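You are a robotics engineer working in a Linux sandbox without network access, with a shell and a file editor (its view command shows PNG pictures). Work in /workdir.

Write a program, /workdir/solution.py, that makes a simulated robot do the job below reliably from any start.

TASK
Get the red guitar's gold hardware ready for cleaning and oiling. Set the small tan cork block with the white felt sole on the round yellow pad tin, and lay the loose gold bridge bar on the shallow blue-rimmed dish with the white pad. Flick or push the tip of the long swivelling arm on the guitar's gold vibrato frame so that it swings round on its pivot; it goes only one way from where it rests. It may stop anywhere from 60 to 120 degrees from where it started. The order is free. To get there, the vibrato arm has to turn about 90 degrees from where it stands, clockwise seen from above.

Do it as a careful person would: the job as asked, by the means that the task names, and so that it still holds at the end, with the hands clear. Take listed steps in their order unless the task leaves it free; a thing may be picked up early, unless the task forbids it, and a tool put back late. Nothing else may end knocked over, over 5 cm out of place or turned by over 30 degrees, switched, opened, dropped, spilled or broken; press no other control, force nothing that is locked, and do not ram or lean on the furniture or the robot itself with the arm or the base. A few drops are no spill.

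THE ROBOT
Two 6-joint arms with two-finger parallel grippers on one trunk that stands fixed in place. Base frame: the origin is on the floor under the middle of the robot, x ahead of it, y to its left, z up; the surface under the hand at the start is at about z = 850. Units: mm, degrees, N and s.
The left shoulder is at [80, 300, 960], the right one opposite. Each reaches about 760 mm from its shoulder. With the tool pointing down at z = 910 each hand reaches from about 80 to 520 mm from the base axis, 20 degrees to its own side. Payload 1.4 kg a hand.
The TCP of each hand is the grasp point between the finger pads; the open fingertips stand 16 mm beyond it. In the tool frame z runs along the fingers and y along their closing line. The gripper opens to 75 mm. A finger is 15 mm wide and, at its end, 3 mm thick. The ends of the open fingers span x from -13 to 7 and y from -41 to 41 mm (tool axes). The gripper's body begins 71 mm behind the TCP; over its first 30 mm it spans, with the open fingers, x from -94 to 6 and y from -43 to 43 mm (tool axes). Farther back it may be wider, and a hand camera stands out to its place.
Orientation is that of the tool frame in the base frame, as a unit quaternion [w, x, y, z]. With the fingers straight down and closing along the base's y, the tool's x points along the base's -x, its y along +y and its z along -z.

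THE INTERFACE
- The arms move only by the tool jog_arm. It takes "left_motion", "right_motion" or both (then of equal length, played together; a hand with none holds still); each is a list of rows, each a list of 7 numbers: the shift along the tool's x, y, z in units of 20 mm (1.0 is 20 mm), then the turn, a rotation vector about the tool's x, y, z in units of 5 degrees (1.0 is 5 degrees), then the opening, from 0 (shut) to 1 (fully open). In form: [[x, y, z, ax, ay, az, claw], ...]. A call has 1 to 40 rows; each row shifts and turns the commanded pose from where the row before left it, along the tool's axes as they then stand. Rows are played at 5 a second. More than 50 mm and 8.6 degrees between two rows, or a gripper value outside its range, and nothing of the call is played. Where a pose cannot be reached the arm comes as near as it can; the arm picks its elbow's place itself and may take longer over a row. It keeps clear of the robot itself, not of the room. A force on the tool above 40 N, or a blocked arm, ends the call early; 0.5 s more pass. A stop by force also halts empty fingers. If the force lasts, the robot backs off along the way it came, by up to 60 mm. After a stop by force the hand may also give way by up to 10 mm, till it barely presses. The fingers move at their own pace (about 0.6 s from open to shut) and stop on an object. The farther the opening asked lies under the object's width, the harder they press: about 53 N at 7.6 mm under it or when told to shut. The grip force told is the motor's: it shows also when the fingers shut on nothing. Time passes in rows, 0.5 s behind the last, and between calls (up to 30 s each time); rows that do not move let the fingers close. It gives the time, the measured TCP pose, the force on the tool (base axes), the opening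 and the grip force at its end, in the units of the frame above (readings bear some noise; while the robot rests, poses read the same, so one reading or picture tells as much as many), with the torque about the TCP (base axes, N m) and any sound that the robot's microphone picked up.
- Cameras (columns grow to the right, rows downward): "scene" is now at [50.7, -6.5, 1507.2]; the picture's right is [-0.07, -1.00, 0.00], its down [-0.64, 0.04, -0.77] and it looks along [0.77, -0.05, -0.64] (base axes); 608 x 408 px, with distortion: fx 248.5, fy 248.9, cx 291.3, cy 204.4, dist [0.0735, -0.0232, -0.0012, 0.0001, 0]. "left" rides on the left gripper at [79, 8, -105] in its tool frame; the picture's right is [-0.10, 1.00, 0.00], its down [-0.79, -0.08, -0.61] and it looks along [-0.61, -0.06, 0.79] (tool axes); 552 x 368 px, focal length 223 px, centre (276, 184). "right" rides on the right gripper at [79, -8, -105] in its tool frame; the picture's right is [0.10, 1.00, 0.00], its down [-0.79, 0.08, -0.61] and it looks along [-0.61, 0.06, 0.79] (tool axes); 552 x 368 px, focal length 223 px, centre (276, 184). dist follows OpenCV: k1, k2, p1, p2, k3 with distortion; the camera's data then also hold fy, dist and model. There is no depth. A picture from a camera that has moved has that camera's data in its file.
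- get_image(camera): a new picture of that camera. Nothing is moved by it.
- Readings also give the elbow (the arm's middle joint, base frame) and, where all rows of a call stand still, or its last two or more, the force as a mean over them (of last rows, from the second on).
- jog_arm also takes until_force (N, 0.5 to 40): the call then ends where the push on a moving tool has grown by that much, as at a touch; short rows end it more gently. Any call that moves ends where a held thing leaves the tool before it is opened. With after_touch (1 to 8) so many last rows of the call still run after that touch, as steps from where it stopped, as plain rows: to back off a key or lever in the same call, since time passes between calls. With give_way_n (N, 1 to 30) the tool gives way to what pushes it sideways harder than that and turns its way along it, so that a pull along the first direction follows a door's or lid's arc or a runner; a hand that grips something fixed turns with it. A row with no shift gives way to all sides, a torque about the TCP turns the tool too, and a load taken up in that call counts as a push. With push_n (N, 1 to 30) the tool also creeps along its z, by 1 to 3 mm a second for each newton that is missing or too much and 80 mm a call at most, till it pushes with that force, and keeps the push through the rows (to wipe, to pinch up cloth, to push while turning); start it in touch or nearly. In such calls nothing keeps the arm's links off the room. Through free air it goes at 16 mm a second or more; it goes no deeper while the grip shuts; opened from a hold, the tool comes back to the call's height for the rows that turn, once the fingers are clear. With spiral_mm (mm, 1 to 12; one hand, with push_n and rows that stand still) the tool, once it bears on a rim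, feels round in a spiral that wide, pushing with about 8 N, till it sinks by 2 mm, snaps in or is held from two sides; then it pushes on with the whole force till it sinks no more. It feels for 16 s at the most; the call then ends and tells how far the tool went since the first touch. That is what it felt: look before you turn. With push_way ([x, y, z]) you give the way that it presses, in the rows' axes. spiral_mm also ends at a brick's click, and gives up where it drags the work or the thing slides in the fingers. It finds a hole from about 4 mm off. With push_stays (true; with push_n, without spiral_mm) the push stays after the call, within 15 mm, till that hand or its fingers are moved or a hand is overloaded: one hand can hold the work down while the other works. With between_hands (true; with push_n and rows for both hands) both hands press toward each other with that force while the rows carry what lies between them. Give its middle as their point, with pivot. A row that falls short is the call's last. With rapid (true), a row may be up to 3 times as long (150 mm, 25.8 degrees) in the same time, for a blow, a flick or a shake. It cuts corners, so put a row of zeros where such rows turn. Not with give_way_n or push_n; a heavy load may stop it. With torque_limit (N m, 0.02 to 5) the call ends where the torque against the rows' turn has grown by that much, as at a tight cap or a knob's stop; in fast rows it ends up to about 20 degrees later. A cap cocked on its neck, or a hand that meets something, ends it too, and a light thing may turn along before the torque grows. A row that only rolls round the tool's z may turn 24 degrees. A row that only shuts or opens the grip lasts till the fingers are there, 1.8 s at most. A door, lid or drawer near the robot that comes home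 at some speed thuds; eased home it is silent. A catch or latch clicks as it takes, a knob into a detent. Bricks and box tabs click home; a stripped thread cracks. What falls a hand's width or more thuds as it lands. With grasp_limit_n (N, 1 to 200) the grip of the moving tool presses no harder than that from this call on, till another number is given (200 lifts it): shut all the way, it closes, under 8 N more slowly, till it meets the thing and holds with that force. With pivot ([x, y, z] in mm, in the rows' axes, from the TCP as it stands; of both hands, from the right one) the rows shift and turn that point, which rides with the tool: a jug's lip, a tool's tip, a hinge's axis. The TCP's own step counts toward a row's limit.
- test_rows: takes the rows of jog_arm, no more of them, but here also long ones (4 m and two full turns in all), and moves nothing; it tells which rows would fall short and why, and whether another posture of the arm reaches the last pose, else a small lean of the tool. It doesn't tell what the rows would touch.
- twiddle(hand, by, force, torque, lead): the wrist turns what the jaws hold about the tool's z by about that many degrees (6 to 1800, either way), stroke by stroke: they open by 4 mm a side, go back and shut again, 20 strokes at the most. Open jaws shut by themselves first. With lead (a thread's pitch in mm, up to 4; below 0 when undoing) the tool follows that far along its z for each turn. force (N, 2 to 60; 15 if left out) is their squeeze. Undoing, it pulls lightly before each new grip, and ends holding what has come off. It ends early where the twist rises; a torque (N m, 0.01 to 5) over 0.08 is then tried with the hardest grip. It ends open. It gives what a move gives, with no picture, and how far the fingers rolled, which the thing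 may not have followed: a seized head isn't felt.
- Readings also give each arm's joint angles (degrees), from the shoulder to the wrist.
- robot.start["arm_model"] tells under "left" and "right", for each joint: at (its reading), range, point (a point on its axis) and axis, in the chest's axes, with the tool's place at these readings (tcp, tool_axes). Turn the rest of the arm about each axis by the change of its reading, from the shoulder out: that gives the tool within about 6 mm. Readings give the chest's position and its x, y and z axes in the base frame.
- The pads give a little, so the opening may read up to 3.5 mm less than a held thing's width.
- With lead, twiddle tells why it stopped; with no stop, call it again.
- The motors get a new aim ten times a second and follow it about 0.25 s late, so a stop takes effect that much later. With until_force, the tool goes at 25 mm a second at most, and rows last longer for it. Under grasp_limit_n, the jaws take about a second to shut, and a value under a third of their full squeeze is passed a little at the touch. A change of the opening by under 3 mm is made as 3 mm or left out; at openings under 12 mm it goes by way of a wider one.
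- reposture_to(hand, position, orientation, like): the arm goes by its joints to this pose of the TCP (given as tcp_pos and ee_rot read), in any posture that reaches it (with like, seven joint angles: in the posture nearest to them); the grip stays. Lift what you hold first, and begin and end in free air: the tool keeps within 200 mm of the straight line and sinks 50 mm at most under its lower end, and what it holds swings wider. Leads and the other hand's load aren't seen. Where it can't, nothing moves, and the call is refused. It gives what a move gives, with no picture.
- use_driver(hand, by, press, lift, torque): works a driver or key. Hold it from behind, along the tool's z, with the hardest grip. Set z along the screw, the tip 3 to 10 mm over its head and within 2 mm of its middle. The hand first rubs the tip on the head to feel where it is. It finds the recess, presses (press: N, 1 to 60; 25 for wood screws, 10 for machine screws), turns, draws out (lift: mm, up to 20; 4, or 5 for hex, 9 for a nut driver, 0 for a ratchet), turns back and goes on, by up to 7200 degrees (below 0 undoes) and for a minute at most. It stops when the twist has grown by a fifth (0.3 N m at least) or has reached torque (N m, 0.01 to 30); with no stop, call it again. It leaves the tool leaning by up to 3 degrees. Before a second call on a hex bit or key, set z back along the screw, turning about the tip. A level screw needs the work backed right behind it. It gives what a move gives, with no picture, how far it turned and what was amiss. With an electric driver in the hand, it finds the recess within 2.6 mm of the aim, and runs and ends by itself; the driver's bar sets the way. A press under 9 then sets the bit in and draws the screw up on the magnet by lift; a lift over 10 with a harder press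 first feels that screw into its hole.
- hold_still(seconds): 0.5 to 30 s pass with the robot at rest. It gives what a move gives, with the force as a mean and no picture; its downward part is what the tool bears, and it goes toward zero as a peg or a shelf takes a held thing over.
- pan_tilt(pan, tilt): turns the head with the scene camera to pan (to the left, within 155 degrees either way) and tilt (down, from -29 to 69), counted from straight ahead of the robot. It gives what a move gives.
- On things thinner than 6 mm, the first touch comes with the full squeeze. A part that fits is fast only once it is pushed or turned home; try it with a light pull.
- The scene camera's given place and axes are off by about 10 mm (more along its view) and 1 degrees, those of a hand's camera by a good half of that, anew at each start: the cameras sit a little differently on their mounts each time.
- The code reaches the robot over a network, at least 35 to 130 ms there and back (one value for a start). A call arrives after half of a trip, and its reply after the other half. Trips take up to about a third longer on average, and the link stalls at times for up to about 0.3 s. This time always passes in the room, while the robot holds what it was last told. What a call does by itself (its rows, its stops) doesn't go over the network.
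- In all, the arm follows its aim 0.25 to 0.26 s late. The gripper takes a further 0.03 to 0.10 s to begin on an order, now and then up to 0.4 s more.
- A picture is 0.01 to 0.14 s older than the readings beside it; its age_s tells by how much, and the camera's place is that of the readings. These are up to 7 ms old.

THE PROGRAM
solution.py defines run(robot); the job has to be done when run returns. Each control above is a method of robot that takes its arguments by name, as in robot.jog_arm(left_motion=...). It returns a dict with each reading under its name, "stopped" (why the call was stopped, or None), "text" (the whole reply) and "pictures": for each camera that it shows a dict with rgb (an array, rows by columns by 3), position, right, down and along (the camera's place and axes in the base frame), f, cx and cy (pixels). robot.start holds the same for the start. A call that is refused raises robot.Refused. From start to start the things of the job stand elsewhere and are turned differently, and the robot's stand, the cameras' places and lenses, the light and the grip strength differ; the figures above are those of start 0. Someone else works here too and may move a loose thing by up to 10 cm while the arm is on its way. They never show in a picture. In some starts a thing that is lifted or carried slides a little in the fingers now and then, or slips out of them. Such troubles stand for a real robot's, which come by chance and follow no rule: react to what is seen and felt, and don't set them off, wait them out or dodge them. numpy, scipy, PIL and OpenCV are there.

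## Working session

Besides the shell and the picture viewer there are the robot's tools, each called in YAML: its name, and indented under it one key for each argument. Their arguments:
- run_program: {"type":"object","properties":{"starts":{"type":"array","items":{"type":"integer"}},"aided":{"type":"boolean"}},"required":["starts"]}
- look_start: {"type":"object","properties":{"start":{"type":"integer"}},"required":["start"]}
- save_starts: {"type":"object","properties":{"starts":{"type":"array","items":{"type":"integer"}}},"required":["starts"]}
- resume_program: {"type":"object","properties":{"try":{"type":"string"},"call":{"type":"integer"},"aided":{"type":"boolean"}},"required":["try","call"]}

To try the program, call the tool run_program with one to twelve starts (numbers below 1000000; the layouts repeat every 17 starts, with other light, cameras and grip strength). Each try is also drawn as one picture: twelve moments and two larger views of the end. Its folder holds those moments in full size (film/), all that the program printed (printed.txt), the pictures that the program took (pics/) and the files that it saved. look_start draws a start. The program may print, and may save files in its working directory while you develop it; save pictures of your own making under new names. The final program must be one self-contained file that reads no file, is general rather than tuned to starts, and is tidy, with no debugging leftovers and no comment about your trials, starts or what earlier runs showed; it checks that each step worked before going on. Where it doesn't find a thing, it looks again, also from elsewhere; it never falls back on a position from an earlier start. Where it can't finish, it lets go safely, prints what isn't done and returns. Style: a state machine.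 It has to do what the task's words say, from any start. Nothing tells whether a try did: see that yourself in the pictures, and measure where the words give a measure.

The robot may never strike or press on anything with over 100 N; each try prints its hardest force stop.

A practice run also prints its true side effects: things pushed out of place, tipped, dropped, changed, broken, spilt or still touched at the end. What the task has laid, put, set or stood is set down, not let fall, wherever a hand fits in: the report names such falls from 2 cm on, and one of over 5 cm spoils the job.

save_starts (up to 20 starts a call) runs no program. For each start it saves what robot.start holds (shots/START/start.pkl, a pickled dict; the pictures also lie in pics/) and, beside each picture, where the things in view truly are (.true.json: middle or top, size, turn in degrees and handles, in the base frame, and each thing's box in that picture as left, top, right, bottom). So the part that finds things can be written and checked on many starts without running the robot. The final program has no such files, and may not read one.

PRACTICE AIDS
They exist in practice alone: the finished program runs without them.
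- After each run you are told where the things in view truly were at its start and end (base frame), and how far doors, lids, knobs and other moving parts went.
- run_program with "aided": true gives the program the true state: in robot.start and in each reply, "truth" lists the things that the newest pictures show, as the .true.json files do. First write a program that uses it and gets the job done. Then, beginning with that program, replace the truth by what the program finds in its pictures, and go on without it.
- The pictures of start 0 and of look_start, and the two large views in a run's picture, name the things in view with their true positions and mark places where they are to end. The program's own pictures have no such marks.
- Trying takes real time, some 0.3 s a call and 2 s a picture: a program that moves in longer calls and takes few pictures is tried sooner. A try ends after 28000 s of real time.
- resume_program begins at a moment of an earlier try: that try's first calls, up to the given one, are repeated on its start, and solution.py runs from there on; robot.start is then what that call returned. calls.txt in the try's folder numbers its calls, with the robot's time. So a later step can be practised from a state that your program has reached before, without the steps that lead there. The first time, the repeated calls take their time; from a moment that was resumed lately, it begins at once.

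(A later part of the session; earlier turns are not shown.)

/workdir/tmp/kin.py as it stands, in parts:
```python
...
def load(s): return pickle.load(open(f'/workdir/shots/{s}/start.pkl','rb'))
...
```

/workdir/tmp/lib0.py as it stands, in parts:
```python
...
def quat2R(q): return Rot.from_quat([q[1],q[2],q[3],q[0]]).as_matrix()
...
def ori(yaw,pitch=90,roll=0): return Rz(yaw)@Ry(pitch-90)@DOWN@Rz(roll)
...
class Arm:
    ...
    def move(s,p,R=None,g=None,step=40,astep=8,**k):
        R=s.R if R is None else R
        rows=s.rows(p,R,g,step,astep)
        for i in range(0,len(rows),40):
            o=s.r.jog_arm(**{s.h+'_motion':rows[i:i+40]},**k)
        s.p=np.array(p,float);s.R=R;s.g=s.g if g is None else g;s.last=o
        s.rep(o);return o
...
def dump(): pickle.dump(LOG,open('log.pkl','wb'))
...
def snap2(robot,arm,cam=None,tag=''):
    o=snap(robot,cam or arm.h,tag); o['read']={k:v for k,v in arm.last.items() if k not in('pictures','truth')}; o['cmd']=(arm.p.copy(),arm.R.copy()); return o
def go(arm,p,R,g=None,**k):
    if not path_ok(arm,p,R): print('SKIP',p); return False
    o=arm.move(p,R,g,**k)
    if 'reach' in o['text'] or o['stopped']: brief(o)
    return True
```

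run_program:
  starts: [7]
  aided: true

```text
start 7: the program ran to its end; ended at 174 s after 172 calls; force stops 0; side effects: none; picture: runs/004_start7/film.png
truly, at the start (base frame, mm): felt polishing block middle [410.0, -169.0, 864.0], turned -109.0 degrees; oil pad tin middle [526.0, -173.0, 856.0], turned 56.0 degrees; gold guitar bridge middle [541.0, -16.0, 857.0], turned -121.0 degrees; alcohol pad dish middle [443.0, 230.0, 856.0], turned -61.0 degrees; vibrato arm middle [813.0, -21.0, 942.0], turned to 0.0 degrees (shut 0.0, open 130.0); guitar pick middle [448.0, -450.0, 851.0], turned -90.0 degrees; guitar pick middle [596.0, -321.0, 851.0], turned 40.0 degrees; gold control knob middle [400.0, -70.0, 857.0], turned -90.0 degrees; gold control knob middle [598.0, 172.0, 857.0], turned -90.0 degrees; gold control knob middle [635.0, 280.0, 857.0], turned -90.0 degrees; gold control knob middle [620.0, 210.0, 857.0], turned -90.0 degrees; soldering block middle [620.0, -485.0, 859.0], turned -90.0 degrees; guitar pick middle [692.0, -379.0, 853.0], turned 110.0 degrees; tone link middle [747.0, 148.0, 905.0]; neck tone pot middle [762.0, 177.0, 914.0], turned -118.0 degrees; gauss meter middle [774.0, 515.0, 863.0], turned -78.0 degrees
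truly, at the end (base frame, mm): felt polishing block middle [462.0, -119.0, 864.0], turned -110.0 degrees; oil pad tin middle [526.0, -173.0, 856.0], turned 56.0 degrees; gold guitar bridge middle [541.0, -16.0, 857.0], turned -121.0 degrees; alcohol pad dish middle [443.0, 230.0, 856.0], turned -61.0 degrees; vibrato arm middle [813.0, -21.0, 942.0], turned to 0.0 degrees (shut 0.0, open 130.0); guitar pick middle [448.0, -450.0, 851.0], turned -90.0 degrees; guitar pick middle [596.0, -321.0, 851.0], turned 40.0 degrees; gold control knob middle [400.0, -70.0, 857.0], turned -90.0 degrees; gold control knob middle [598.0, 172.0, 857.0], turned -90.0 degrees; gold control knob middle [635.0, 280.0, 857.0], turned -90.0 degrees; gold control knob middle [620.0, 210.0, 857.0], turned -90.0 degrees; soldering block middle [620.0, -485.0, 859.0], turned -90.0 degrees; guitar pick middle [692.0, -379.0, 853.0], turned 110.0 degrees; tone link middle [747.0, 148.0, 905.0]; neck tone pot middle [762.0, 177.0, 914.0], turned -118.0 degrees; guitar pick middle [750.0, -397.0, 853.0], turned -15.0 degrees
truly, parts that move: vibrato arm turns from 0 (shut) to 130 (open) degrees: 0 at the start, 0 to 0 on the way, 0 at the end; vibrato rocker turns from -2 (shut) to 12 (open) degrees: -0 at the start, -0 to -0 on the way, -0 at the end; bridge tone pot shaft turns from 0 (shut) to 300 (open) degrees: 205 at the start, 205 to 205 on the way, 205 at the end; neck tone pot shaft turns from 0 (shut) to 300 (open) degrees: 95 at the start, 95 to 95 on the way, 95 at the end; bridge volume pot shaft turns from 0 (shut) to 300 (open) degrees: 260 at the start, 260 to 260 on the way, 260 at the end
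] F [4.5, -2.3, 2.5] q [22.1, 22.4, 0.0, 73.3, 75.1, 86.5, -60.4] w 75.0 
l t 152.6 cmd [ 514.3   24.4 1002.6] err [3.2 4.7 6.8] rot [-0.5 -0.4 -0.1] F [6.9, -3.2, 4.5] q [30.5, 47.7, 0.0, 32.5, 70.1, 83.0, -26.0] w 75.0 
l t 153.4 cmd [ 514.3   24.4 1002.6] err [2.6 4.3 5.5] rot [-0.4 -0.3 -0.1] F [0.6, 0.2, 1.1] q [30.6, 47.7, 0.0, 32.7, 70.1, 83.0, -26.0] w 75.0 
l t 154.6 cmd [415.4  65.2 974.5] err [ 0.8  0.8 -3.2] rot [ 0.1  0.7 -0.1] F [1.8, -0.1, 0.1] q [33.8, 27.9, 0.0, 71.3, 63.1, 89.3, -7.8] w 75.0 
l t 155.3 cmd [415.4  65.2 974.5] err [ 1.   0.9 -3.2] rot [ 0.   0.6 -0.1] F [3.7, -2.0, 1.7] q [33.8, 27.9, 0.0, 71.3, 63.1, 89.4, -7.8] w 75.0 
l t 157.9 cmd [418.4 252.5 955. ] err [-0.9 -2.  -2.1] rot [ 0.5  0.9 -0.4] F [3.6, -0.1, 2.3] q [2.9, -0.1, 0.0, 114.7, 34.5, 88.0, 34.9] w 75.0 
l t 158.7 cmd [418.4 252.5 955. ] err [-0.9 -1.9 -2.1] rot [ 0.5  0.9 -0.4] F [3.1, -0.5, 0.9] q [2.9, -0.1, 0.0, 114.7, 34.5, 88.0, 34.9] w 75.0 
l t 160.4 cmd [ 450.  200. 1020.] err [-1.7  0.8  1. ] rot [-0.7 -0.3  0.3] F [-4.7, 1.6, -2.2] q [14.0, 10.1, 0.0, 86.6, 52.7, 89.1, -0.3] w 75.0 
l t 161.2 cmd [ 450.  200. 1020.] err [-1.7  0.8  1.1] rot [-0.7 -0.3  0.3] F [-3.6, 0.7, -2.5] q [14.0, 10.1, 0.0, 86.6, 52.7, 89.1, -0.3] w 75.0 
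l t 162.8 cmd [ 600.  100. 1050.] err [1.5 1.5 4.3] rot [-0.4 -0.6  0. ] F [-10.7, 4.3, -5.9] q [20.1, 45.3, 0.0, 33.1, 55.9, 89.9, 0.2] w 75.0 
l t 163.6 cmd [ 600.  100. 1050.] err [1.7 1.2 5.1] rot [-0.5 -0.7  0. ] F [-7.8, 3.7, -4.5] q [20.1, 45.3, 0.0, 33.0, 55.9, 89.9, 0.3] w 75.0 
SKIP [690, 50, 1030]
l t 166.6 cmd [ 680.   50. 1050.] err [ 1.9  2.8 -4. ] rot [0.1 0.5 0.3] F [5.2, -2.5, 2.5] q [26.9, 47.9, 0.0, 48.7, 24.1, 96.1, -86.2] w 75.0 
l t 167.4 cmd [ 680.   50. 1050.] err [ 1.8  2.7 -4.2] rot [0.1 0.5 0.3] F [3.6, -1.0, 1.1] q [26.9, 47.9, 0.0, 48.7, 24.1, 96.2, -86.2] w 75.0 
l t 168.4 cmd [ 730.   40. 1010.] err [-3.4  1.   2.7] rot [-0.   0.5  0. ] F [-3.0, 0.7, 1.3] q [26.0, 56.8, 0.0, 48.6, 5.0, 95.6, -87.7] w 75.0 
l t 169.2 cmd [ 730.   40. 1010.] err [-3.4  1.   2.9] rot [-0.   0.5  0. ] F [-5.6, 1.4, 0.0] q [26.0, 56.8, 0.0, 48.6, 5.0, 95.6, -87.7] w 75.0 
SKIP [680, 50, 1080]
SKIP [680, 50, 1050]
SKIP [730, 40, 1010]
l t 172.2 cmd [ 600.  150. 1080.] err [ 2.6  1.  -9.5] rot [ 0.4  0.7 -0.2] F [8.8, -2.4, 3.2] q [15.5, 35.2, 0.0, 48.8, 46.8, 90.4, 0.1] w 75.0 
l t 174.3 cmd [380. 300. 990.] err [ 3.5 -0.6 -3.2] rot [-0.3  0.1 -0.1] F [6.0, -1.1, 3.0] q [-0.1, 11.7, 0.0, 89.2, 69.2, 89.7, -0.1] w 75.0
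```

```bash
cd /workdir; cat > tmp/view.py <<'EOF'
import pickle,cv2,numpy as np
def L(run): return pickle.load(open(f'/workdir/runs/{run}/log.pkl','rb'))
def pic(o): return o['pictures'][o['cam']]
def sheet(ims,cols,path,scale=1,labels=None):
    out=[]
    h=max(i.shape[0] for i in ims);w=max(i.shape[1] for i in ims)
    for k,i in enumerate(ims):
        c=np.zeros((h,w,3),np.uint8);c[:i.shape[0],:i.shape[1]]=i[:,:,::-1]
        c=cv2.resize(c,None,fx=scale,fy=scale,interpolation=cv2.INTER_CUBIC if scale>1 else cv2.INTER_AREA)
        cv2.putText(c,str(labels[k] if labels else k),(4,16),0,0.55,(0,255,0),1)
        out.append(c)
    while len(out)%cols: out.append(out[0]*0)
    cv2.imwrite(path,np.vstack([np.hstack(out[i:i+cols]) for i in range(0,len(out),cols)]))
EOF
cd tmp; python3 -c "
from view import *
l=L('004_start7')
s=[(i,o) for i,o in enumerate(l) if o['tag']=='vib' and o['cam']!='scene']
for i,o in s: print(i,o['cam'],o['cmd'][0])
sheet([pic(o)['rgb'] for i,o in s],3,'a.png',labels=[i for i,o in s])
"
```

```text
23 right [ 450. -200. 1020.]
25 right [ 600. -100. 1050.]
27 right [ 680.  -50. 1050.]
29 right [ 730.  -40. 1010.]
53 left [ 450.  200. 1020.]
55 left [ 600.  100. 1050.]
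57 left [ 680.   50. 1050.]
59 left [ 730.   40. 1010.]
```

View /workdir/tmp/a.png

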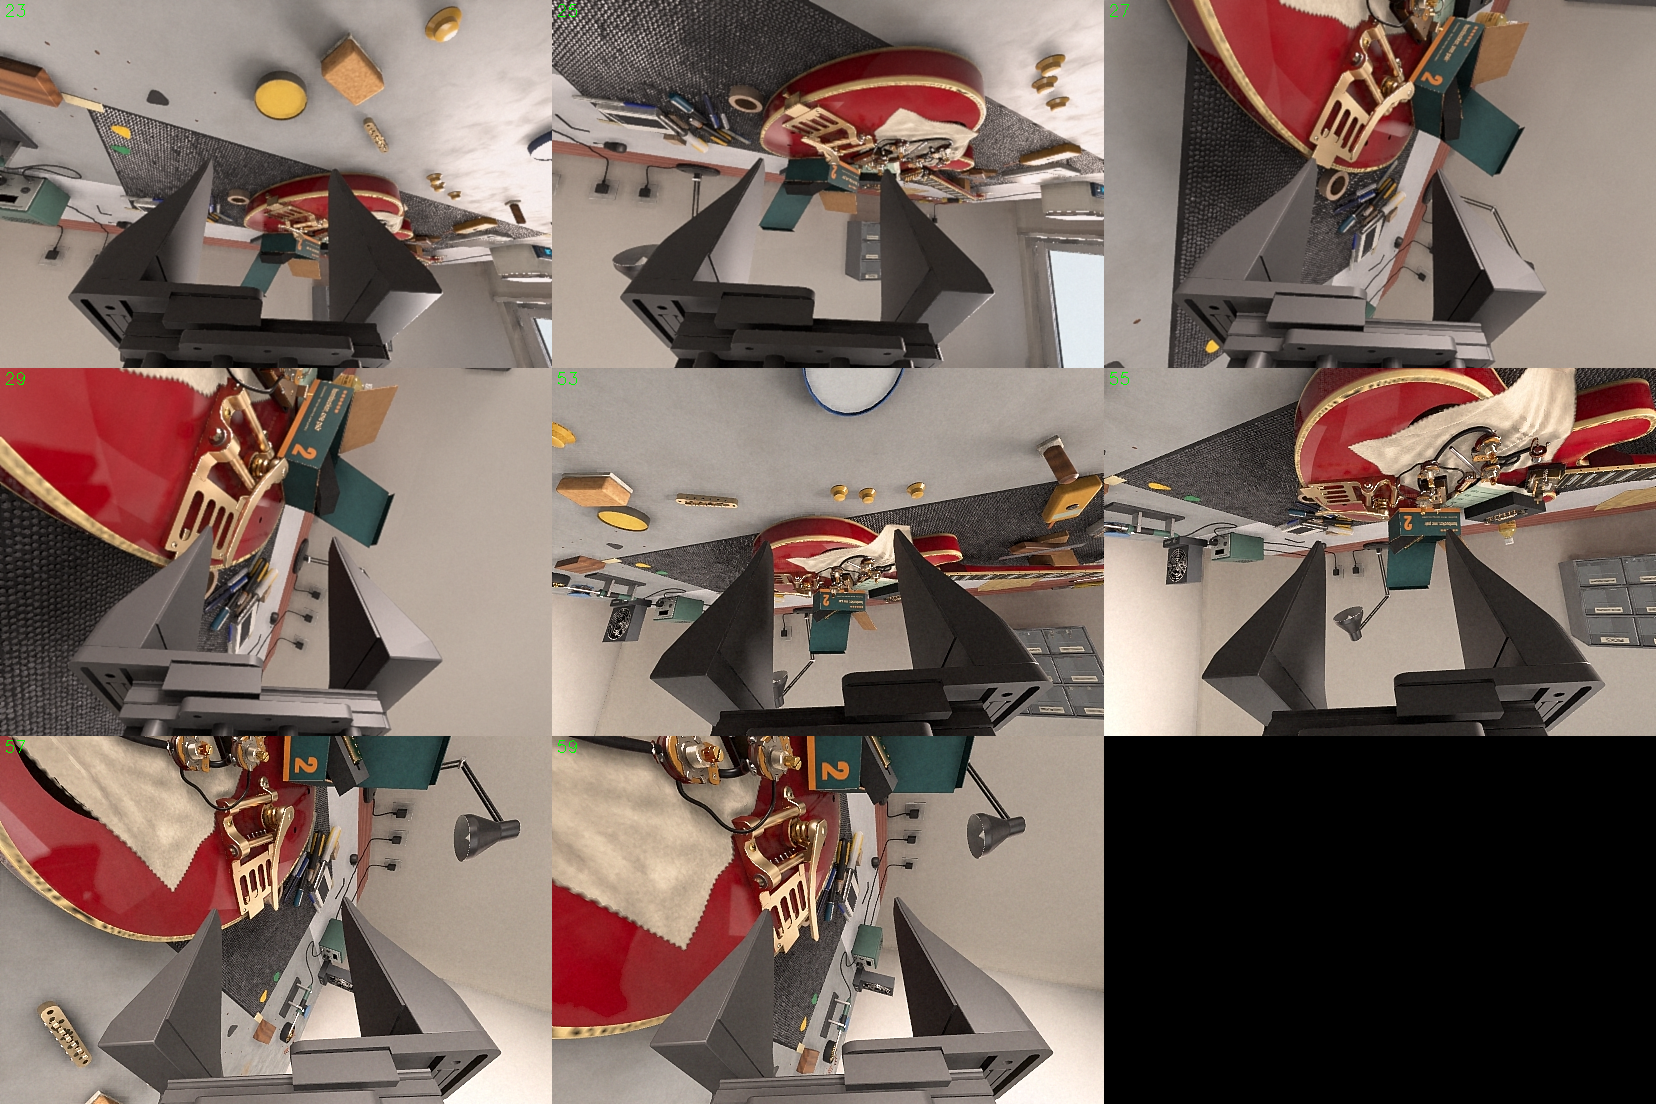

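```bash
cd /workdir/tmp; python3 -c "
from view import *
l=L('004_start7')
ims=[np.ascontiguousarray(np.rot90(pic(l[i])['rgb'],1)[220:440,0:260]) for i in (29,59)]
sheet(ims,2,'a.png',scale=3.4)
for i in (29,59):
  print([ (t['name'],t['centre'],t.get('box')) for t in l[i]['truth'] ] if isinstance(l[i]['truth'],list) else l[i]['truth'].keys())
print({k:v for k,v in pic(l[29]).items() if k!='rgb'})
"; ls /workdir/runs/004_start7/pics | head
```

```text
[('felt polishing block', [462.0, -119.0, 864.0], None), ('oil pad tin', [526.0, -173.0, 856.0], None), ('gold guitar bridge', [541.0, -16.0, 857.0], None), ('alcohol pad dish', [443.0, 230.0, 856.0], None), ('vibrato arm', [813.0, -21.0, 942.0], None), ('vibrato rocker', [836.0, -2.0, 925.0], None), ('earth braid', [791.0, 72.0, 918.0], None), ('bridge volume pot', [826.0, 89.0, 941.0], None), ('bridge tone pot', [789.0, 105.0, 913.0], None), ('tone link', [747.0, 148.0, 905.0], None), ('masking tape', [853.0, -159.0, 861.0], None), ('old bridge pickup', [870.0, 99.0, 919.0], None), ('switch braid', [821.0, 141.0, 909.0], None), ('polishing cloth', [795.0, 164.0, 900.0], None), ('neck tone pot', [762.0, 177.0, 914.0], None), ('hex rod', [816.0, 161.0, 904.0], None)]
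[('felt polishing block', [462.0, -119.0, 864.0], None), ('oil pad tin', [526.0, -173.0, 856.0], None), ('gold guitar bridge', [541.0, -16.0, 857.0], None), ('alcohol pad dish', [443.0, 230.0, 856.0], None), ('vibrato arm', [813.0, -21.0, 942.0], None), ('earth braid', [791.0, 72.0, 918.0], None), ('bridge volume pot shaft', [817.0, 87.0, 956.0], None), ('bridge tone pot shaft', [785.0, 108.0, 929.0], None), ('bridge volume pot', [826.0, 89.0, 941.0], None), ('bridge tone pot', [789.0, 105.0, 913.0], None), ('bridge link', [807.0, 90.0, 913.0], None), ('vibrato rocker', [836.0, -2.0, 925.0], None), ('tone link', [747.0, 148.0, 905.0], None), ('polishing cloth', [795.0, 164.0, 900.0], None), ('old bridge pickup', [870.0, 99.0, 919.0], None), ('snipped pickup lead', [902.0, 118.0, 927.0], None)]
{'position': array([ 6.0800e+02, -2.0000e-01,  1.0378e+03]), 'right': array([0.2935, 0.2106, 0.9325]), 'down': array([-0.2481, -0.9252,  0.2871]), 'along': array([ 0.9232, -0.3156, -0.2194]), 'f': 223.3, 'cx': 276.0, 'cy': 184.0, 'age_s': 0.041}
000_left.json
000_left.png
000_right.json
000_right.png
000_scene.json
000_scene.png
004_scene.json
004_scene.png
007_right.json
007_right.png
```

View /workdir/tmp/a.png

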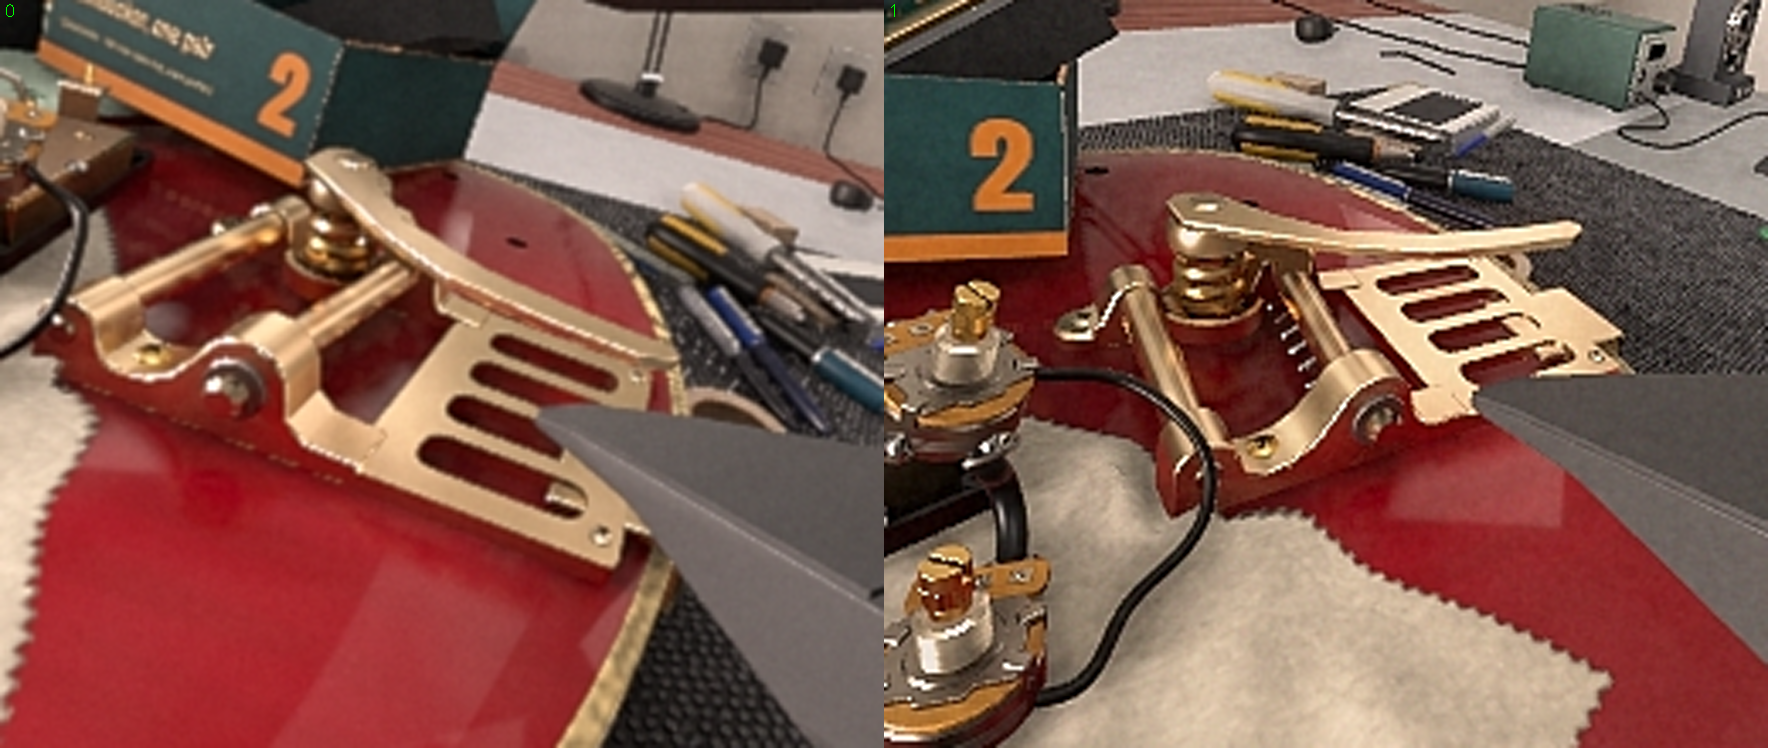

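```bash
cd /workdir/tmp; python3 -c "
from view import *
l=L('004_start7')
idx=[1,2,3,5,7,9,11,13,31,33,35,37]
sheet([pic(l[i])['rgb'] for i in idx],3,'a.png',labels=idx)
print(l[3]['truth'][0],l[3]['truth'][4]); print(l[3]['taken'])
"
```

```text
{'name': 'felt polishing block', 'centre': [410.0, -169.0, 864.0], 'size': [60.0, 36.0, 28.0], 'yaw': -109.0, 'tilt': 0, 'foot_top_z': [850.0, 878.0]} {'name': 'vibrato arm', 'centre': [813.0, -21.0, 942.0], 'handles': [[781.0, -56.0, 942.0]], 'moves': 'turns', 'axis': [0.0, 0.0, -1.0], 'pivot': [855.0, 6.0, 944.0], 'now': 0.0, 'shut_open': [0.0, 130.0]}
```

View /workdir/tmp/a.png

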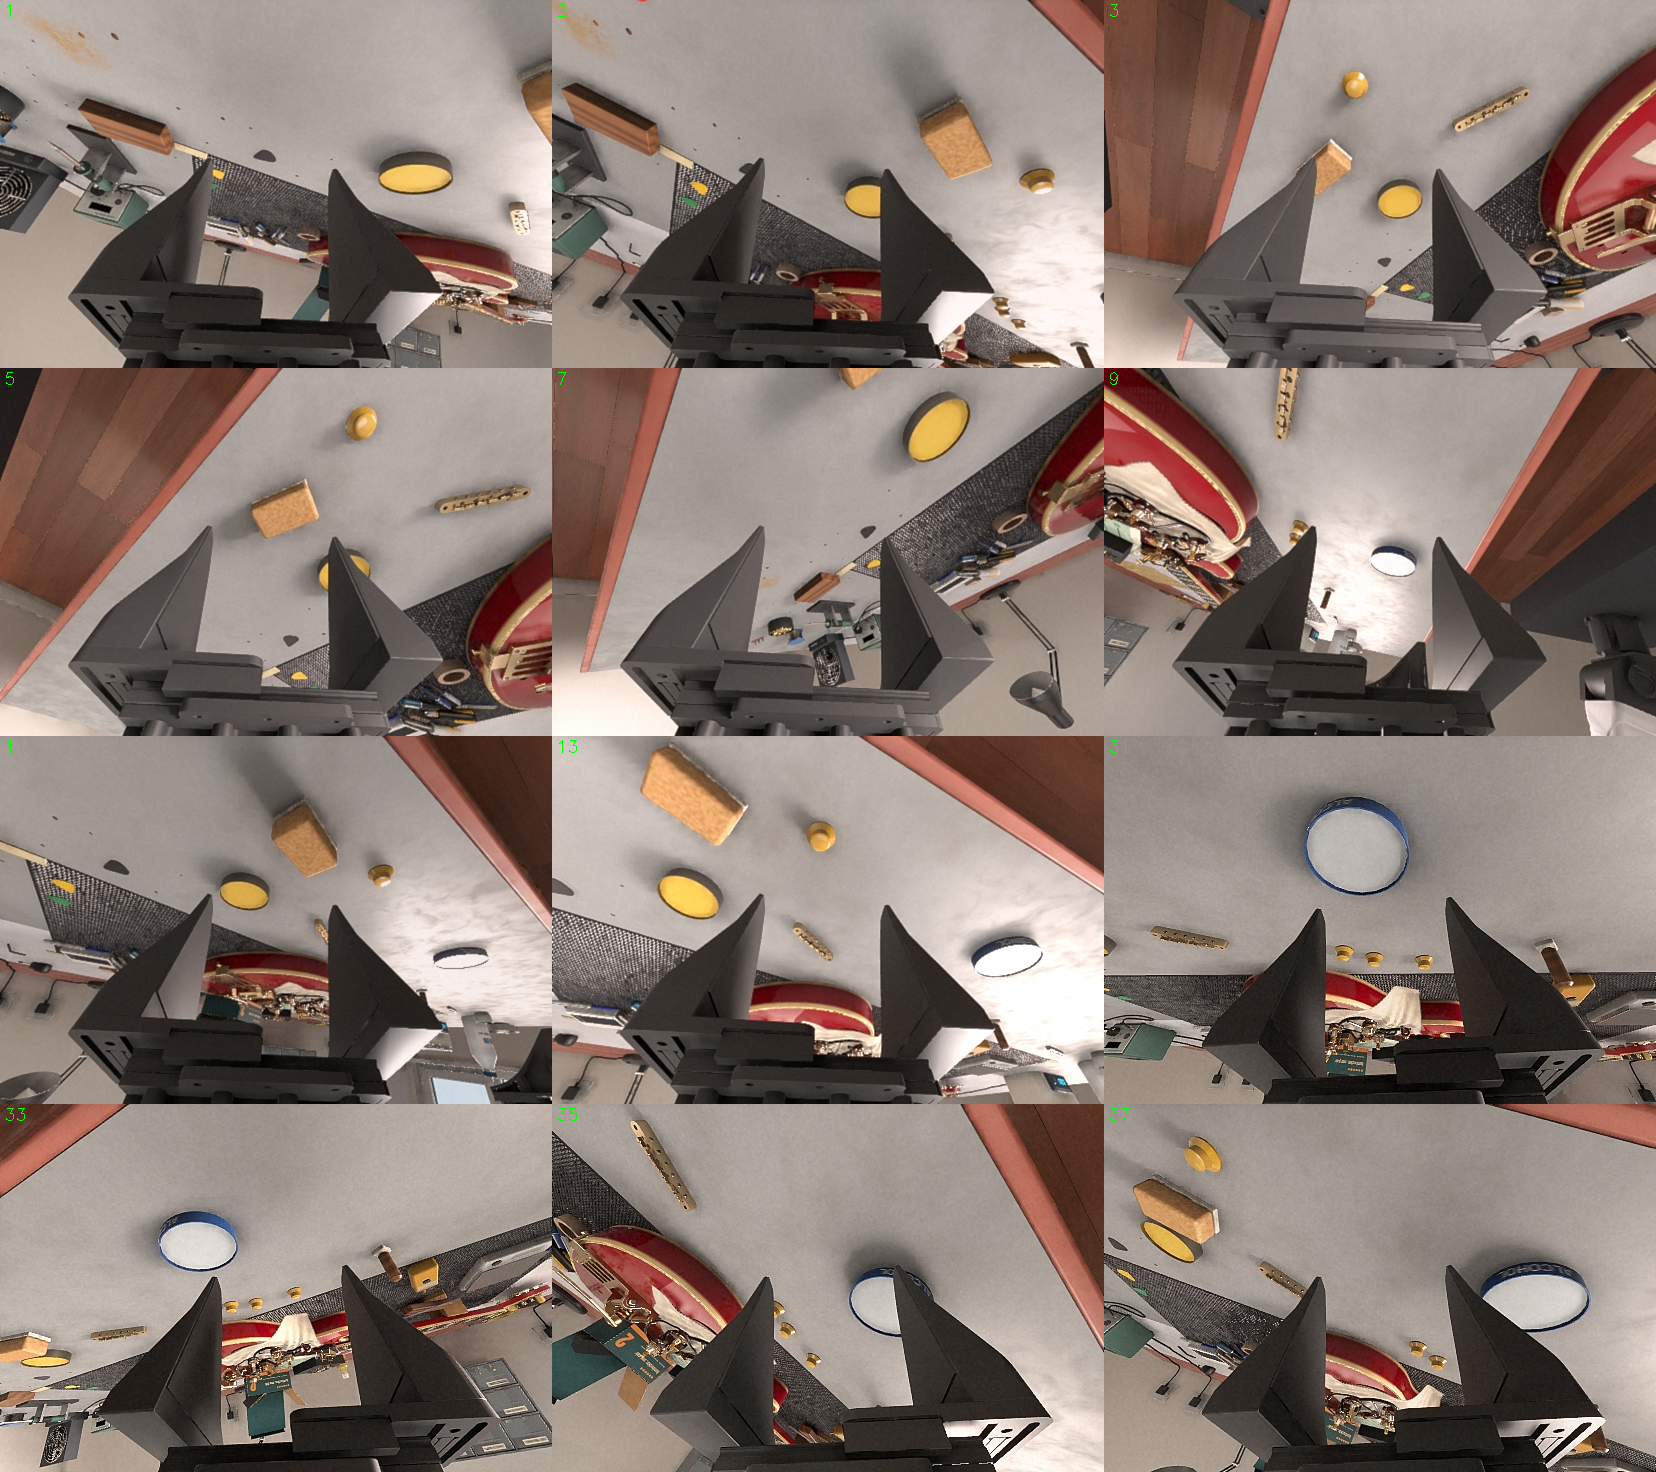

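```bash
cd /workdir/tmp; cat > sfm.py <<'EOF'
import sys,pickle,numpy as np,cv2,itertools
from view import *
from scipy.spatial.transform import Rotation as Rot
from scipy.optimize import least_squares
from scipy.sparse import lil_matrix
np.set_printoptions(precision=1,suppress=True,linewidth=170)
def camR(p):
    M=np.array([p['right'],p['down'],p['along']]).T
    u,_,v=np.linalg.svd(M);return u@v
def norm(p,uv):
    uv=np.asarray(uv,float).reshape(-1,1,2)
    K=np.array([[p['f'],0,p['cx']-0.5],[0,p.get('fy',p['f']),p['cy']-0.5],[0,0,1]])
    return cv2.undistortPoints(uv,K,np.array(p.get('dist',np.zeros(5)),float)).reshape(-1,2)
def proj(p,X,R=None,t=None):
    R=camR(p) if R is None else R; t=p['position'] if t is None else t
    c=(np.atleast_2d(X)-t)@R; x=c[:,:2]/c[:,2:]
    if 'dist' in p:
        k1,k2,p1,p2,k3=p['dist'];r2=(x**2).sum(1,keepdims=True)
        x=x*(1+k1*r2+k2*r2**2)+np.c_[2*p1*x[:,0]*x[:,1]+p2*(r2[:,0]+2*x[:,0]**2),p1*(r2[:,0]+2*x[:,1]**2)+2*p2*x[:,0]*x[:,1]]
    return x*[p['f'],p.get('fy',p['f'])]+[p['cx']-0.5,p['cy']-0.5],c[:,2]
def handmask(cam):
    m=np.full((368,552),255,np.uint8)
    P=np.array([[60,290],[205,150],[220,155],[205,275],[270,280],[320,300],[320,160],[345,160],[450,290],[400,368],[100,368]])
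    if cam=='left': P=np.c_[552-P[:,0]+8,P[:,1]+3]
    cv2.fillPoly(m,[P.astype(np.int32)],0);return cv2.erode(m,np.ones((13,13),np.uint8))
def anchors(o):
    p=pic(o);hsv=cv2.cvtColor(p['rgb'],cv2.COLOR_RGB2HSV).astype(int)
    out=[]
    m=((hsv[...,0]>14)&(hsv[...,0]<32)&(hsv[...,1]>100)&(hsv[...,2]>70)).astype(np.uint8)
    n,lab,st,cen=cv2.connectedComponentsWithStats(m)
    hm=handmask(o['cam']) if o['cam']!='scene' else np.full(m.shape,255)
    return [(cen[i],st[i,4]) for i in range(1,n) if st[i,4]>15 and hm[lab==i].min()>0 and st[i,0]>0 and st[i,1]>0 and st[i,0]+st[i,2]<m.shape[1] and st[i,1]+st[i,3]<m.shape[0]]
def tracks(l,idx):
    sift=cv2.SIFT_create(2500,contrastThreshold=0.025);F={}
    for i in idx:
        p=pic(l[i]);g=cv2.resize(cv2.cvtColor(p['rgb'],cv2.COLOR_RGB2GRAY),None,fx=2,fy=2,interpolation=cv2.INTER_CUBIC)
        m=None if l[i]['cam']=='scene' else cv2.resize(handmask(l[i]['cam']),None,fx=2,fy=2)
        k,d=sift.detectAndCompute(g,m); uv=(np.array([a.pt for a in k])-0.25+0.5)/2-0.5
        d=np.sqrt(d/d.sum(1,keepdims=True)).astype(np.float32)
        F[i]=(uv,norm(p,uv),d)
    par={}
    def find(a):
        while par.setdefault(a,a)!=a: a=par[a]
        return a
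    for i,j in itertools.combinations(idx,2):
        if l[i]['cam']==l[j]['cam']=='scene': continue
        S=F[i][2]@F[j][2].T; a=S.argmax(1); b=S.argmax(0); s=np.partition(S,-2,1)[:,-2:]
        g=np.where((b[a]==np.arange(len(a)))&((1-s[:,1])<0.6*(1-s[:,0])))[0]
        if len(g)<10: continue
        E,inl=cv2.findEssentialMat(F[i][1][g],F[j][1][a[g]],np.eye(3),cv2.RANSAC,0.999,1.0/223)
        if E is None or inl.sum()<10: continue
        g=g[inl.ravel()>0]
        ri=np.c_[F[i][1][g],np.ones(len(g))]@camR(pic(l[i])).T; rj=np.c_[F[j][1][a[g]],np.ones(len(g))]@camR(pic(l[j])).T
        ri/=np.linalg.norm(ri,axis=1)[:,None];rj/=np.linalg.norm(rj,axis=1)[:,None]
        bb=pic(l[j])['position']-pic(l[i])['position'];bb=bb/np.linalg.norm(bb)
        good=np.abs(np.cross(ri,rj)@bb)<0.15
        for k in g[good]: par[find((i,k))]=find((j,a[k]))
    T={}
    for a in list(par): T.setdefault(find(a),[]).append(a)
    return [[(i,F[i][1][k]) for i,k in t] for t in T.values() if len(t)>=3 and len({i for i,k in t})==len(t)]
def tri(obs,P):
    A=np.zeros((3,3));b=np.zeros(3)
    for i,x in obs:
        R,t=P[i];d=R@np.r_[x,1];d/=np.linalg.norm(d);M=np.eye(3)-np.outer(d,d);A+=M;b+=M@t
    return np.linalg.solve(A+1e-9*np.eye(3),b),np.linalg.eigvalsh(A)[0]
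def ba(P0,P,T,X,anc,scale,iters=15):
    ids=sorted(P);ci={i:k for k,i in enumerate(ids)};nc=len(ids)
    R=np.array([P[i][0] for i in ids]);t=np.array([P[i][1] for i in ids]);X=np.array(X)
    oc=np.array([ci[i] for tr in T for i,x in tr]+[ci[i] for i,x,Y in anc]);op=np.array([k for k,tr in enumerate(T) for _ in tr]+[-1]*len(anc))
    ox=np.array([x for tr in T for i,x in tr]+[x for i,x,Y in anc]);AY=np.array([Y for i,x,Y in anc]).reshape(-1,3);no=len(oc)-len(anc)
    for it in range(iters):
        Y=np.r_[X[op[:no]],AY];d=Y-t[oc];c=np.einsum('ni,nij->nj',d,R[oc]);z=np.maximum(c[:,2],10)
        r=(c[:,:2]/z[:,None]-ox)*223;e=np.linalg.norm(r,axis=1);w=1/(1+(e/scale)**2);w[c[:,2]<10]=0
        Jc=np.zeros((len(oc),2,3));Jc[:,0,0]=Jc[:,1,1]=223/z;Jc[:,:,2]=-223*c[:,:2]/z[:,None]**2
        JX=Jc@R[oc].transpose(0,2,1);Jr=np.cross(JX,d[:,None,:]);JC=np.concatenate([Jr,-JX],2)
        H=np.zeros((nc,6,6));g=np.zeros((nc,6));np.add.at(H,oc,w[:,None,None]*JC.transpose(0,2,1)@JC);np.add.at(g,oc,w[:,None]*np.einsum('nki,nk->ni',JC,r))
        W0=np.r_[[1/0.1**2]*3,[1/30.**2]*3]
        for k,i in enumerate(ids):
            H[k]+=np.diag(W0);g[k]+=W0*np.r_[Rot.from_matrix(R[k]@P0[i][0].T).as_rotvec(),t[k]-P0[i][1]]
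        V=np.tile(np.eye(3)*1e-5,(len(X),1,1));gv=np.zeros((len(X),3));np.add.at(V,op[:no],(w[:,None,None]*JX.transpose(0,2,1)@JX)[:no]);np.add.at(gv,op[:no],(w[:,None]*np.einsum('nki,nk->ni',JX,r))[:no])
        B=np.zeros((len(X),nc,6,3));B[op[:no],oc[:no]]=(w[:,None,None]*JC.transpose(0,2,1)@JX)[:no];B=B.reshape(len(X),nc*6,3)
        Vi=np.linalg.inv(V);BV=B@Vi
        import scipy.linalg as sl
        S=sl.block_diag(*H)-BV.transpose(1,0,2).reshape(nc*6,-1)@B.transpose(1,0,2).reshape(nc*6,-1).T
        dc=-np.linalg.solve(S,g.ravel()-np.einsum('pij,pj->i',BV,gv));dX=-np.einsum('pij,pj->pi',Vi,gv+np.einsum('pij,i->pj',B,dc));dc=dc.reshape(nc,6)
        R=Rot.from_rotvec(dc[:,:3]).as_matrix()@R;t=t+dc[:,3:];X=X+np.clip(dX,-100,100)
    cnt=np.bincount(oc,e<1.5,nc)
    print('scale',scale,'med',np.median(e[:no]),'anch',np.median(e[no:]) if len(anc) else 0,len(anc),(e[no:]<2).sum())
    return {i:(R[k],t[k]) for k,i in enumerate(ids)},X,dict(zip(ids,cnt))
def run(name):
    l=L(name);idx=list(range(len(l)))
    T=tracks(l,idx);P0={i:(camR(pic(l[i])),pic(l[i])['position']) for i in idx};P=dict(P0)
    print(len(T),'tracks')
    known={}
    for o in l:
        for t in o['truth']:
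            if t['name']=='gold control knob': known[tuple(t['centre'])]=(np.array(t['centre'])+[0,0,-1],11)
    det={i:anchors(l[i]) for i in idx}
    anc=[]
    for scale in (15,6,3,2,1.2,0.8,0.8):
        XT=[(tri(t,P),t) for t in T];XT=[(x,t) for (x,e),t in XT if e>0.005 and all((x-P[i][1])@P[i][0][:,2]>40 for i,_ in t)]
        P,X,cnt=ba(P0,P,[t for x,t in XT],[x for x,t in XT],anc,scale)
        anc=[]
        for i in idx:
            kn=list(known.values())+[(np.array(t['centre'])+[0,0,3.5],28) for t in l[i]['truth'] if t['name']=='oil pad tin']
            for Y,rad in kn:
                uv,z=proj(pic(l[i]),Y,*P[i])
                if z[0]<30: continue
                A=np.pi*(rad*pic(l[i])['f']/z[0])**2
                c=[(np.linalg.norm(c-uv[0]),c) for c,a in det[i] if 0.3*A<a<2*A]
                if c:
                    d,c=min(c,key=lambda a:a[0])
                    if d<4+2*scale: anc.append((i,norm(pic(l[i]),c)[0],Y))
    pickle.dump((P,cnt,X,[t for x,t in XT]),open(f'/workdir/runs/{name}/sfm.pkl','wb'))
    return l,P0,P,cnt
if __name__=='__main__':
    l,P0,P,cnt=run(sys.argv[1])
    from lib0 import quat2R
    for i in P:
        o=l[i];dR=P[i][0]@P0[i][0].T;h=o['cam']
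        if h=='scene':
            print(i,h,cnt[i],np.degrees(Rot.from_matrix(dR).as_rotvec()),P[i][1]-P0[i][1]);continue
        tcp=np.array(o['read'][h+'_tcp_pos']);Rt=quat2R(o['read'][h+'_ee_rot']);rv=np.degrees(Rot.from_matrix(dR).as_rotvec())
        print(i,h[0],int(cnt[i]),'rot',rv,'tool',Rt.T@rv,'dTCP',P[i][1]+dR@(tcp-P0[i][1])-tcp,'q',np.array(o['read'][h+'_joint angles'])[[0,1,3,4,5,6]].round())
EOF
time python3 sfm.py 004_start7
```

```text
1108 tracks
scale 15 med 1.0527111704202283 anch 0 0 0
scale 6 med 0.4984023513417344 anch 0.6132367615830163 142 109
scale 3 med 0.39778353781661635 anch 0.48645501026832205 132 112
scale 2 med 0.3537791427174545 anch 0.4242463619326554 132 116
scale 1.2 med 0.29967656691339783 anch 0.3532749865316485 132 116
scale 0.8 med 0.2671325208562114 anch 0.3696299353542932 131 114
scale 0.8 med 0.2673260109594735 anch 0.364183846274114 130 114
0 scene 150.0 [0.5 0.7 0.7] [ 10.7  -3.3 -12.3]
1 r 65 rot [-0.1  3.7 -0.7] tool [-0.4  3.7  0.3] dTCP [  1.8   0.8 -10.7] q [  1.  11. 104.  31.  95. -12.]
2 r 78 rot [-0.9  3.4 -0.8] tool [-0.5  3.6  0.2] dTCP [-1.7 -0.4 -4.8] q [ 12.  19.  87.  58.  98. -14.]
3 r 59 rot [-1.4  3.3 -0.5] tool [3.5 0.1 0.5] dTCP [ 3.1 -6.9 -6.8] q [26. 25. 71. 74. 89. 89.]
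4 r 112 rot [-1.6  3.6 -0.5] tool [3.8 0.7 0.9] dTCP [ 4.2 -5.7 -8.1] q [28. 28. 73. 52. 85. 78.]
5 r 62 rot [-0.9  3.4 -0.3] tool [3.2 1.6 0.5] dTCP [ 1.4 -1.  -3.6] q [15. 21. 82. 75. 87. 63.]
6 r 129 rot [-1.6  3.5 -0.6] tool [3.  2.4 0.6] dTCP [ 0.1 -5.  -7.7] q [24. 45. 36. 81. 88. 47.]
7 r 79 rot [ 0.1  3.8 -0.2] tool [3.1 2.1 0. ] dTCP [ 2.9  1.8 -7.9] q [  2.  -3. 109.  47.  94.  57.]
8 r 49 rot [-2.5  3.1 -0.7] tool [0.  3.9 1.1] dTCP [ 1.  -8.2 -7. ] q [37. 24. 71. 55. 81. -8.]
9 r 27 rot [-2.8  2.3 -0.8] tool [-1.7  3.2  0.9] dTCP [ 0.8 -9.8 -9.6] q [ 42.  32.  62.  60.  84. -42.]
10 r 130 rot [-1.2  3.5 -0.4] tool [ 0.2  3.7 -0.2] dTCP [ 0.4 -0.1 -8.7] q [ 19.   1. 102.  44.  99.  -0.]
11 r 41 rot [-1.4  3.5 -0.6] tool [-0.3  3.7  0.6] dTCP [-1.2  0.  -7. ] q [ 17.   3. 105.  46.  87. -13.]
12 r 59 rot [-0.8  3.6 -0.4] tool [-1.1  3.5  0.2] dTCP [-3.5  2.8 -4.6] q [  7.  34.  55.  78.  91. -23.]
13 r 25 rot [-2.3  2.9 -0.5] tool [1.2 3.5 0.2] dTCP [ 0.7 -6.9 -4.2] q [36. 33. 66. 70. 93. 15.]
14 r 57 rot [ 0.4  3.8 -0.2] tool [3.6 1.1 0.6] dTCP [ 3.3  1.8 -9.7] q [-1. 28. 70. 56. 85. 78.]
15 r 4 rot [ 2.4  1.4 -6.2] tool [-1.4 -0.5  6.6] dTCP [ 36.8  31.4 -38.6] q [ 26.  34.  74.  56.  98. -66.]
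16 r 15 rot [-1.4  3.4 -0.2] tool [-3.   2.1 -0.2] dTCP [-2.3 -4.1 -7.5] q [ 13.  12. 101.  41.  93. -64.]
17 r 94 rot [-1.   3.8 -0.6] tool [2.9 2.7 0.1] dTCP [ 1.6 -2.7 -8.9] q [18. 37. 64. 49. 97. 46.]
18 r 76 rot [-1.   3.6 -0.5] tool [3.7 0.1 0.6] dTCP [ 5.  -4.4 -8.8] q [ 20.   4. 115.  33.  89.  89.]
19 r 27 rot [ 0.1  3.6 -0.1] tool [3.5 0.8 0.1] dTCP [ 1.5 -2.1 -6.5] q [ 5. 28. 70. 70. 91. 83.]
20 r 71 rot [-0.2  3.6 -0.4] tool [-0.9  3.5  0.5] dTCP [-2.3  4.9 -4.4] q [ -3.  18.  80.  71.  88. -22.]
21 r 10 rot [-3.5  5.7  5.8] tool [-5.3  5.3 -4.8] dTCP [ 35.5 -38.   18.4] q [ 20.  23.  88.  53.  81. -42.]
22 r 27 rot [-1.8  3.2 -0.7] tool [-1.6  3.4 -0.3] dTCP [ 0.4 -4.9 -9.1] q [ 27.  28.  82.  41. 103. -33.]
23 r 90 rot [-1.1  3.6 -0.5] tool [0.3 3.8 0.3] dTCP [-0.8  0.7 -8.1] q [15. 12. 85. 54. 90. -0.]
24 scene 132.0 [0.5 0.7 0.7] [ 11.2  -3.5 -12.5]
25 r 75 rot [-1.3  3.8 -0.7] tool [0.5 4.  0.5] dTCP [  1.2  -3.4 -13.9] q [20. 44. 36. 55. 90.  0.]
26 scene 117.0 [0.5 0.7 0.7] [ 11.1  -3.6 -12.4]
27 r 88 rot [-0.8  4.2 -0.2] tool [4.2 0.2 0.7] dTCP [  8.7  -2.3 -16.3] q [17. 46. 52. 22. 88. 89.]
28 scene 101.0 [0.5 0.7 0.7] [ 11.1  -3.5 -12.8]
29 r 95 rot [-0.8  4.2  0.1] tool [4.2 0.3 0.6] dTCP [  9.3   1.5 -16.7] q [17. 57. 50.  4. 88. 89.]
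30 scene 108.0 [0.5 0.7 0.7] [ 11.   -3.7 -12. ]
31 l 41 rot [0.4 1.6 0.4] tool [-0.4  1.6 -0.5] dTCP [-0.2 -1.6 -6. ] q [ 6. 20. 90. 54. 87.  2.]
32 l 90 rot [1.2 1.4 0.3] tool [ 0.4  1.8 -0.1] dTCP [ 0.2  2.4 -7.5] q [ 40.  30.  65.  71.  97. -16.]
33 l 40 rot [-0.   1.7  0.2] tool [ 0.5  1.6 -0.1] dTCP [ 0.9 -3.8 -6.8] q [  1.  -1. 108.  47.  92. -19.]
34 l 25 rot [0.8 1.7 0.1] tool [ 1.8 -0.4 -0.5] dTCP [ 1.2  5.2 -8.4] q [ 42.  12.  91.  56.  85. -86.]
35 l 77 rot [ 0.5  1.9 -0. ] tool [-1.8  0.8 -0.3] dTCP [ 3.1 -2.  -7.4] q [ 12.   7. 111.  39.  81.  64.]
36 l 27 rot [ 0.7  1.9 -0.1] tool [ 1.9 -0.6 -0.2] dTCP [  2.3   5.  -10.1] q [ 44.  16.  96.  48.  91. -85.]
37 l 28 rot [1.  1.8 0. ] tool [-1.5  1.4 -0.2] dTCP [ 1.  -1.6 -6.7] q [22. 16. 98. 46. 83. 40.]
38 l 48 rot [1.2 1.9 0.3] tool [-2.3 -0.  -0.3] dTCP [ 5.1  2.3 -8. ] q [32. 22. 77. 57. 90. 88.]
39 l 42 rot [-0.1  2.   0.2] tool [-1.8  0.6 -0.6] dTCP [ 2.1 -1.9 -5.8] q [ 1. 20. 92. 56. 79. 74.]
40 l 90 rot [0.6 2.2 0.2] tool [-2.2  0.  -0.5] dTCP [ 5.2  0.7 -7.1] q [ 16.   3. 112.  35.  81.  87.]
41 l 58 rot [1.3 1.9 0.4] tool [-1.4  1.8 -0.1] dTCP [ 4.6  1.7 -9.1] q [31. 42. 60. 44. 94. 32.]
42 l 83 rot [0.9 2.  0. ] tool [-2.1  0.4 -0.2] dTCP [ 3.8 -1.2 -7.5] q [ 20.   3. 113.  34.  84.  76.]
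43 l 31 rot [ 0.6  1.6 -0. ] tool [1.6 0.4 0.3] dTCP [-1.2  1.5 -9. ] q [ 23.  19. 101.  34. 100. -74.]
44 l 10 rot [0.2 1.6 0.3] tool [ 1.5 -0.1 -0.5] dTCP [-4.8 -1.  -5.7] q [ 12.  39.  58.  80.  82. -90.]
45 l 45 rot [-0.3  2.3  0.1] tool [-2.   1.1 -0.6] dTCP [ 3.5 -4.1 -5.4] q [-11.  20.  92.  44.  77.  58.]
46 l 28 rot [0.7 1.4 0.7] tool [-0.   1.6 -0.6] dTCP [-1.9 -1.5 -7.1] q [ 20.  20.  82.  62.  88. -14.]
47 l 90 rot [1.  1.6 0.4] tool [ 0.3  1.9 -0.2] dTCP [ 2.   0.8 -9.1] q [ 30.  27.  77.  44.  94. -15.]
48 l 36 rot [0.9 1.9 0.2] tool [-2.1  0.2  0.1] dTCP [ 2.3  6.6 -6. ] q [ 40.  34.  66.  74. 100.  97.]
49 l 45 rot [0.6 1.5 0.2] tool [ 1.3  0.8 -0.3] dTCP [-3.5 -0.7 -6.8] q [ 22.  22.  73.  75.  86. -60.]
50 l 91 rot [1.2 1.6 0.4] tool [ 0.5  1.9 -0.5] dTCP [ 0.8  0.8 -9.6] q [ 31.  48.  33.  70.  83. -26.]
51 l 55 rot [1.  1.4 0.3] tool [ 0.2  1.7 -0.3] dTCP [-0.1  2.6 -8.1] q [34. 28. 71. 63. 89. -8.]
52 l 44 rot [0.1 2.1 0.2] tool [-1.2  1.7 -0.2] dTCP [ 3.5 -3.2 -6.4] q [  3.  -0. 115.  34.  88.  35.]
53 l 115 rot [0.5 1.7 0.4] tool [-0.2  1.8 -0.3] dTCP [ 2.1 -1.5 -7.1] q [14. 10. 87. 53. 89. -0.]
54 scene 121.0 [0.5 0.7 0.7] [ 11.   -3.4 -11.4]
55 l 98 rot [0.8 1.9 0.4] tool [-0.3  2.1 -0.2] dTCP [ 4.8 -0.3 -9.7] q [20. 45. 33. 56. 90.  0.]
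56 scene 93.0 [0.5 0.7 0.7] [ 10.6  -3.8 -11.4]
57 l 39 rot [ 0.8  1.9 -0.1] tool [ 2.1 -0.   0.1] dTCP [  9.9   0.8 -15.8] q [ 27.  48.  49.  24.  96. -86.]
58 scene 86.0 [0.5 0.8 0.7] [ 10.6  -3.6 -10.6]
59 l 38 rot [ 1.   1.8 -0.3] tool [ 2.  -0.1  0.4] dTCP [ 10.6  -3.2 -15.5] q [ 26.  57.  49.   5.  96. -88.]
60 scene 71.0 [0.5 0.7 0.7] [ 10.5  -3.5 -12. ]
real	1m12.573s
user	2m16.800s
sys	0m0.619s
```

```bash
cd /workdir
cat tmp/lib0.py > solution.py; cat >> solution.py <<'EOF'
def run(robot):
    L=Arm(robot,'left');R=Arm(robot,'right')
    go(R,[380,-300,990],ori(0,80));go(L,[380,300,990],ori(0,80))
    robot.pan_tilt(pan=0,tilt=50)
    go(R,[400,-80,1150],ori(40,30))
    go(R,[330,40,1230],ori(70,0))
    for roll,g in((0,1),(45,1),(90,1),(90,0),(0,0),(-45,0),(-90,0),(-90,1)):
        go(R,[330,40,1230],ori(70,0,roll),g);R.move(R.p);snap2(robot,R,'scene',tag=f'{roll},{g}');snap2(robot,R)
    dump()
EOF
```

```text
(no output)
```

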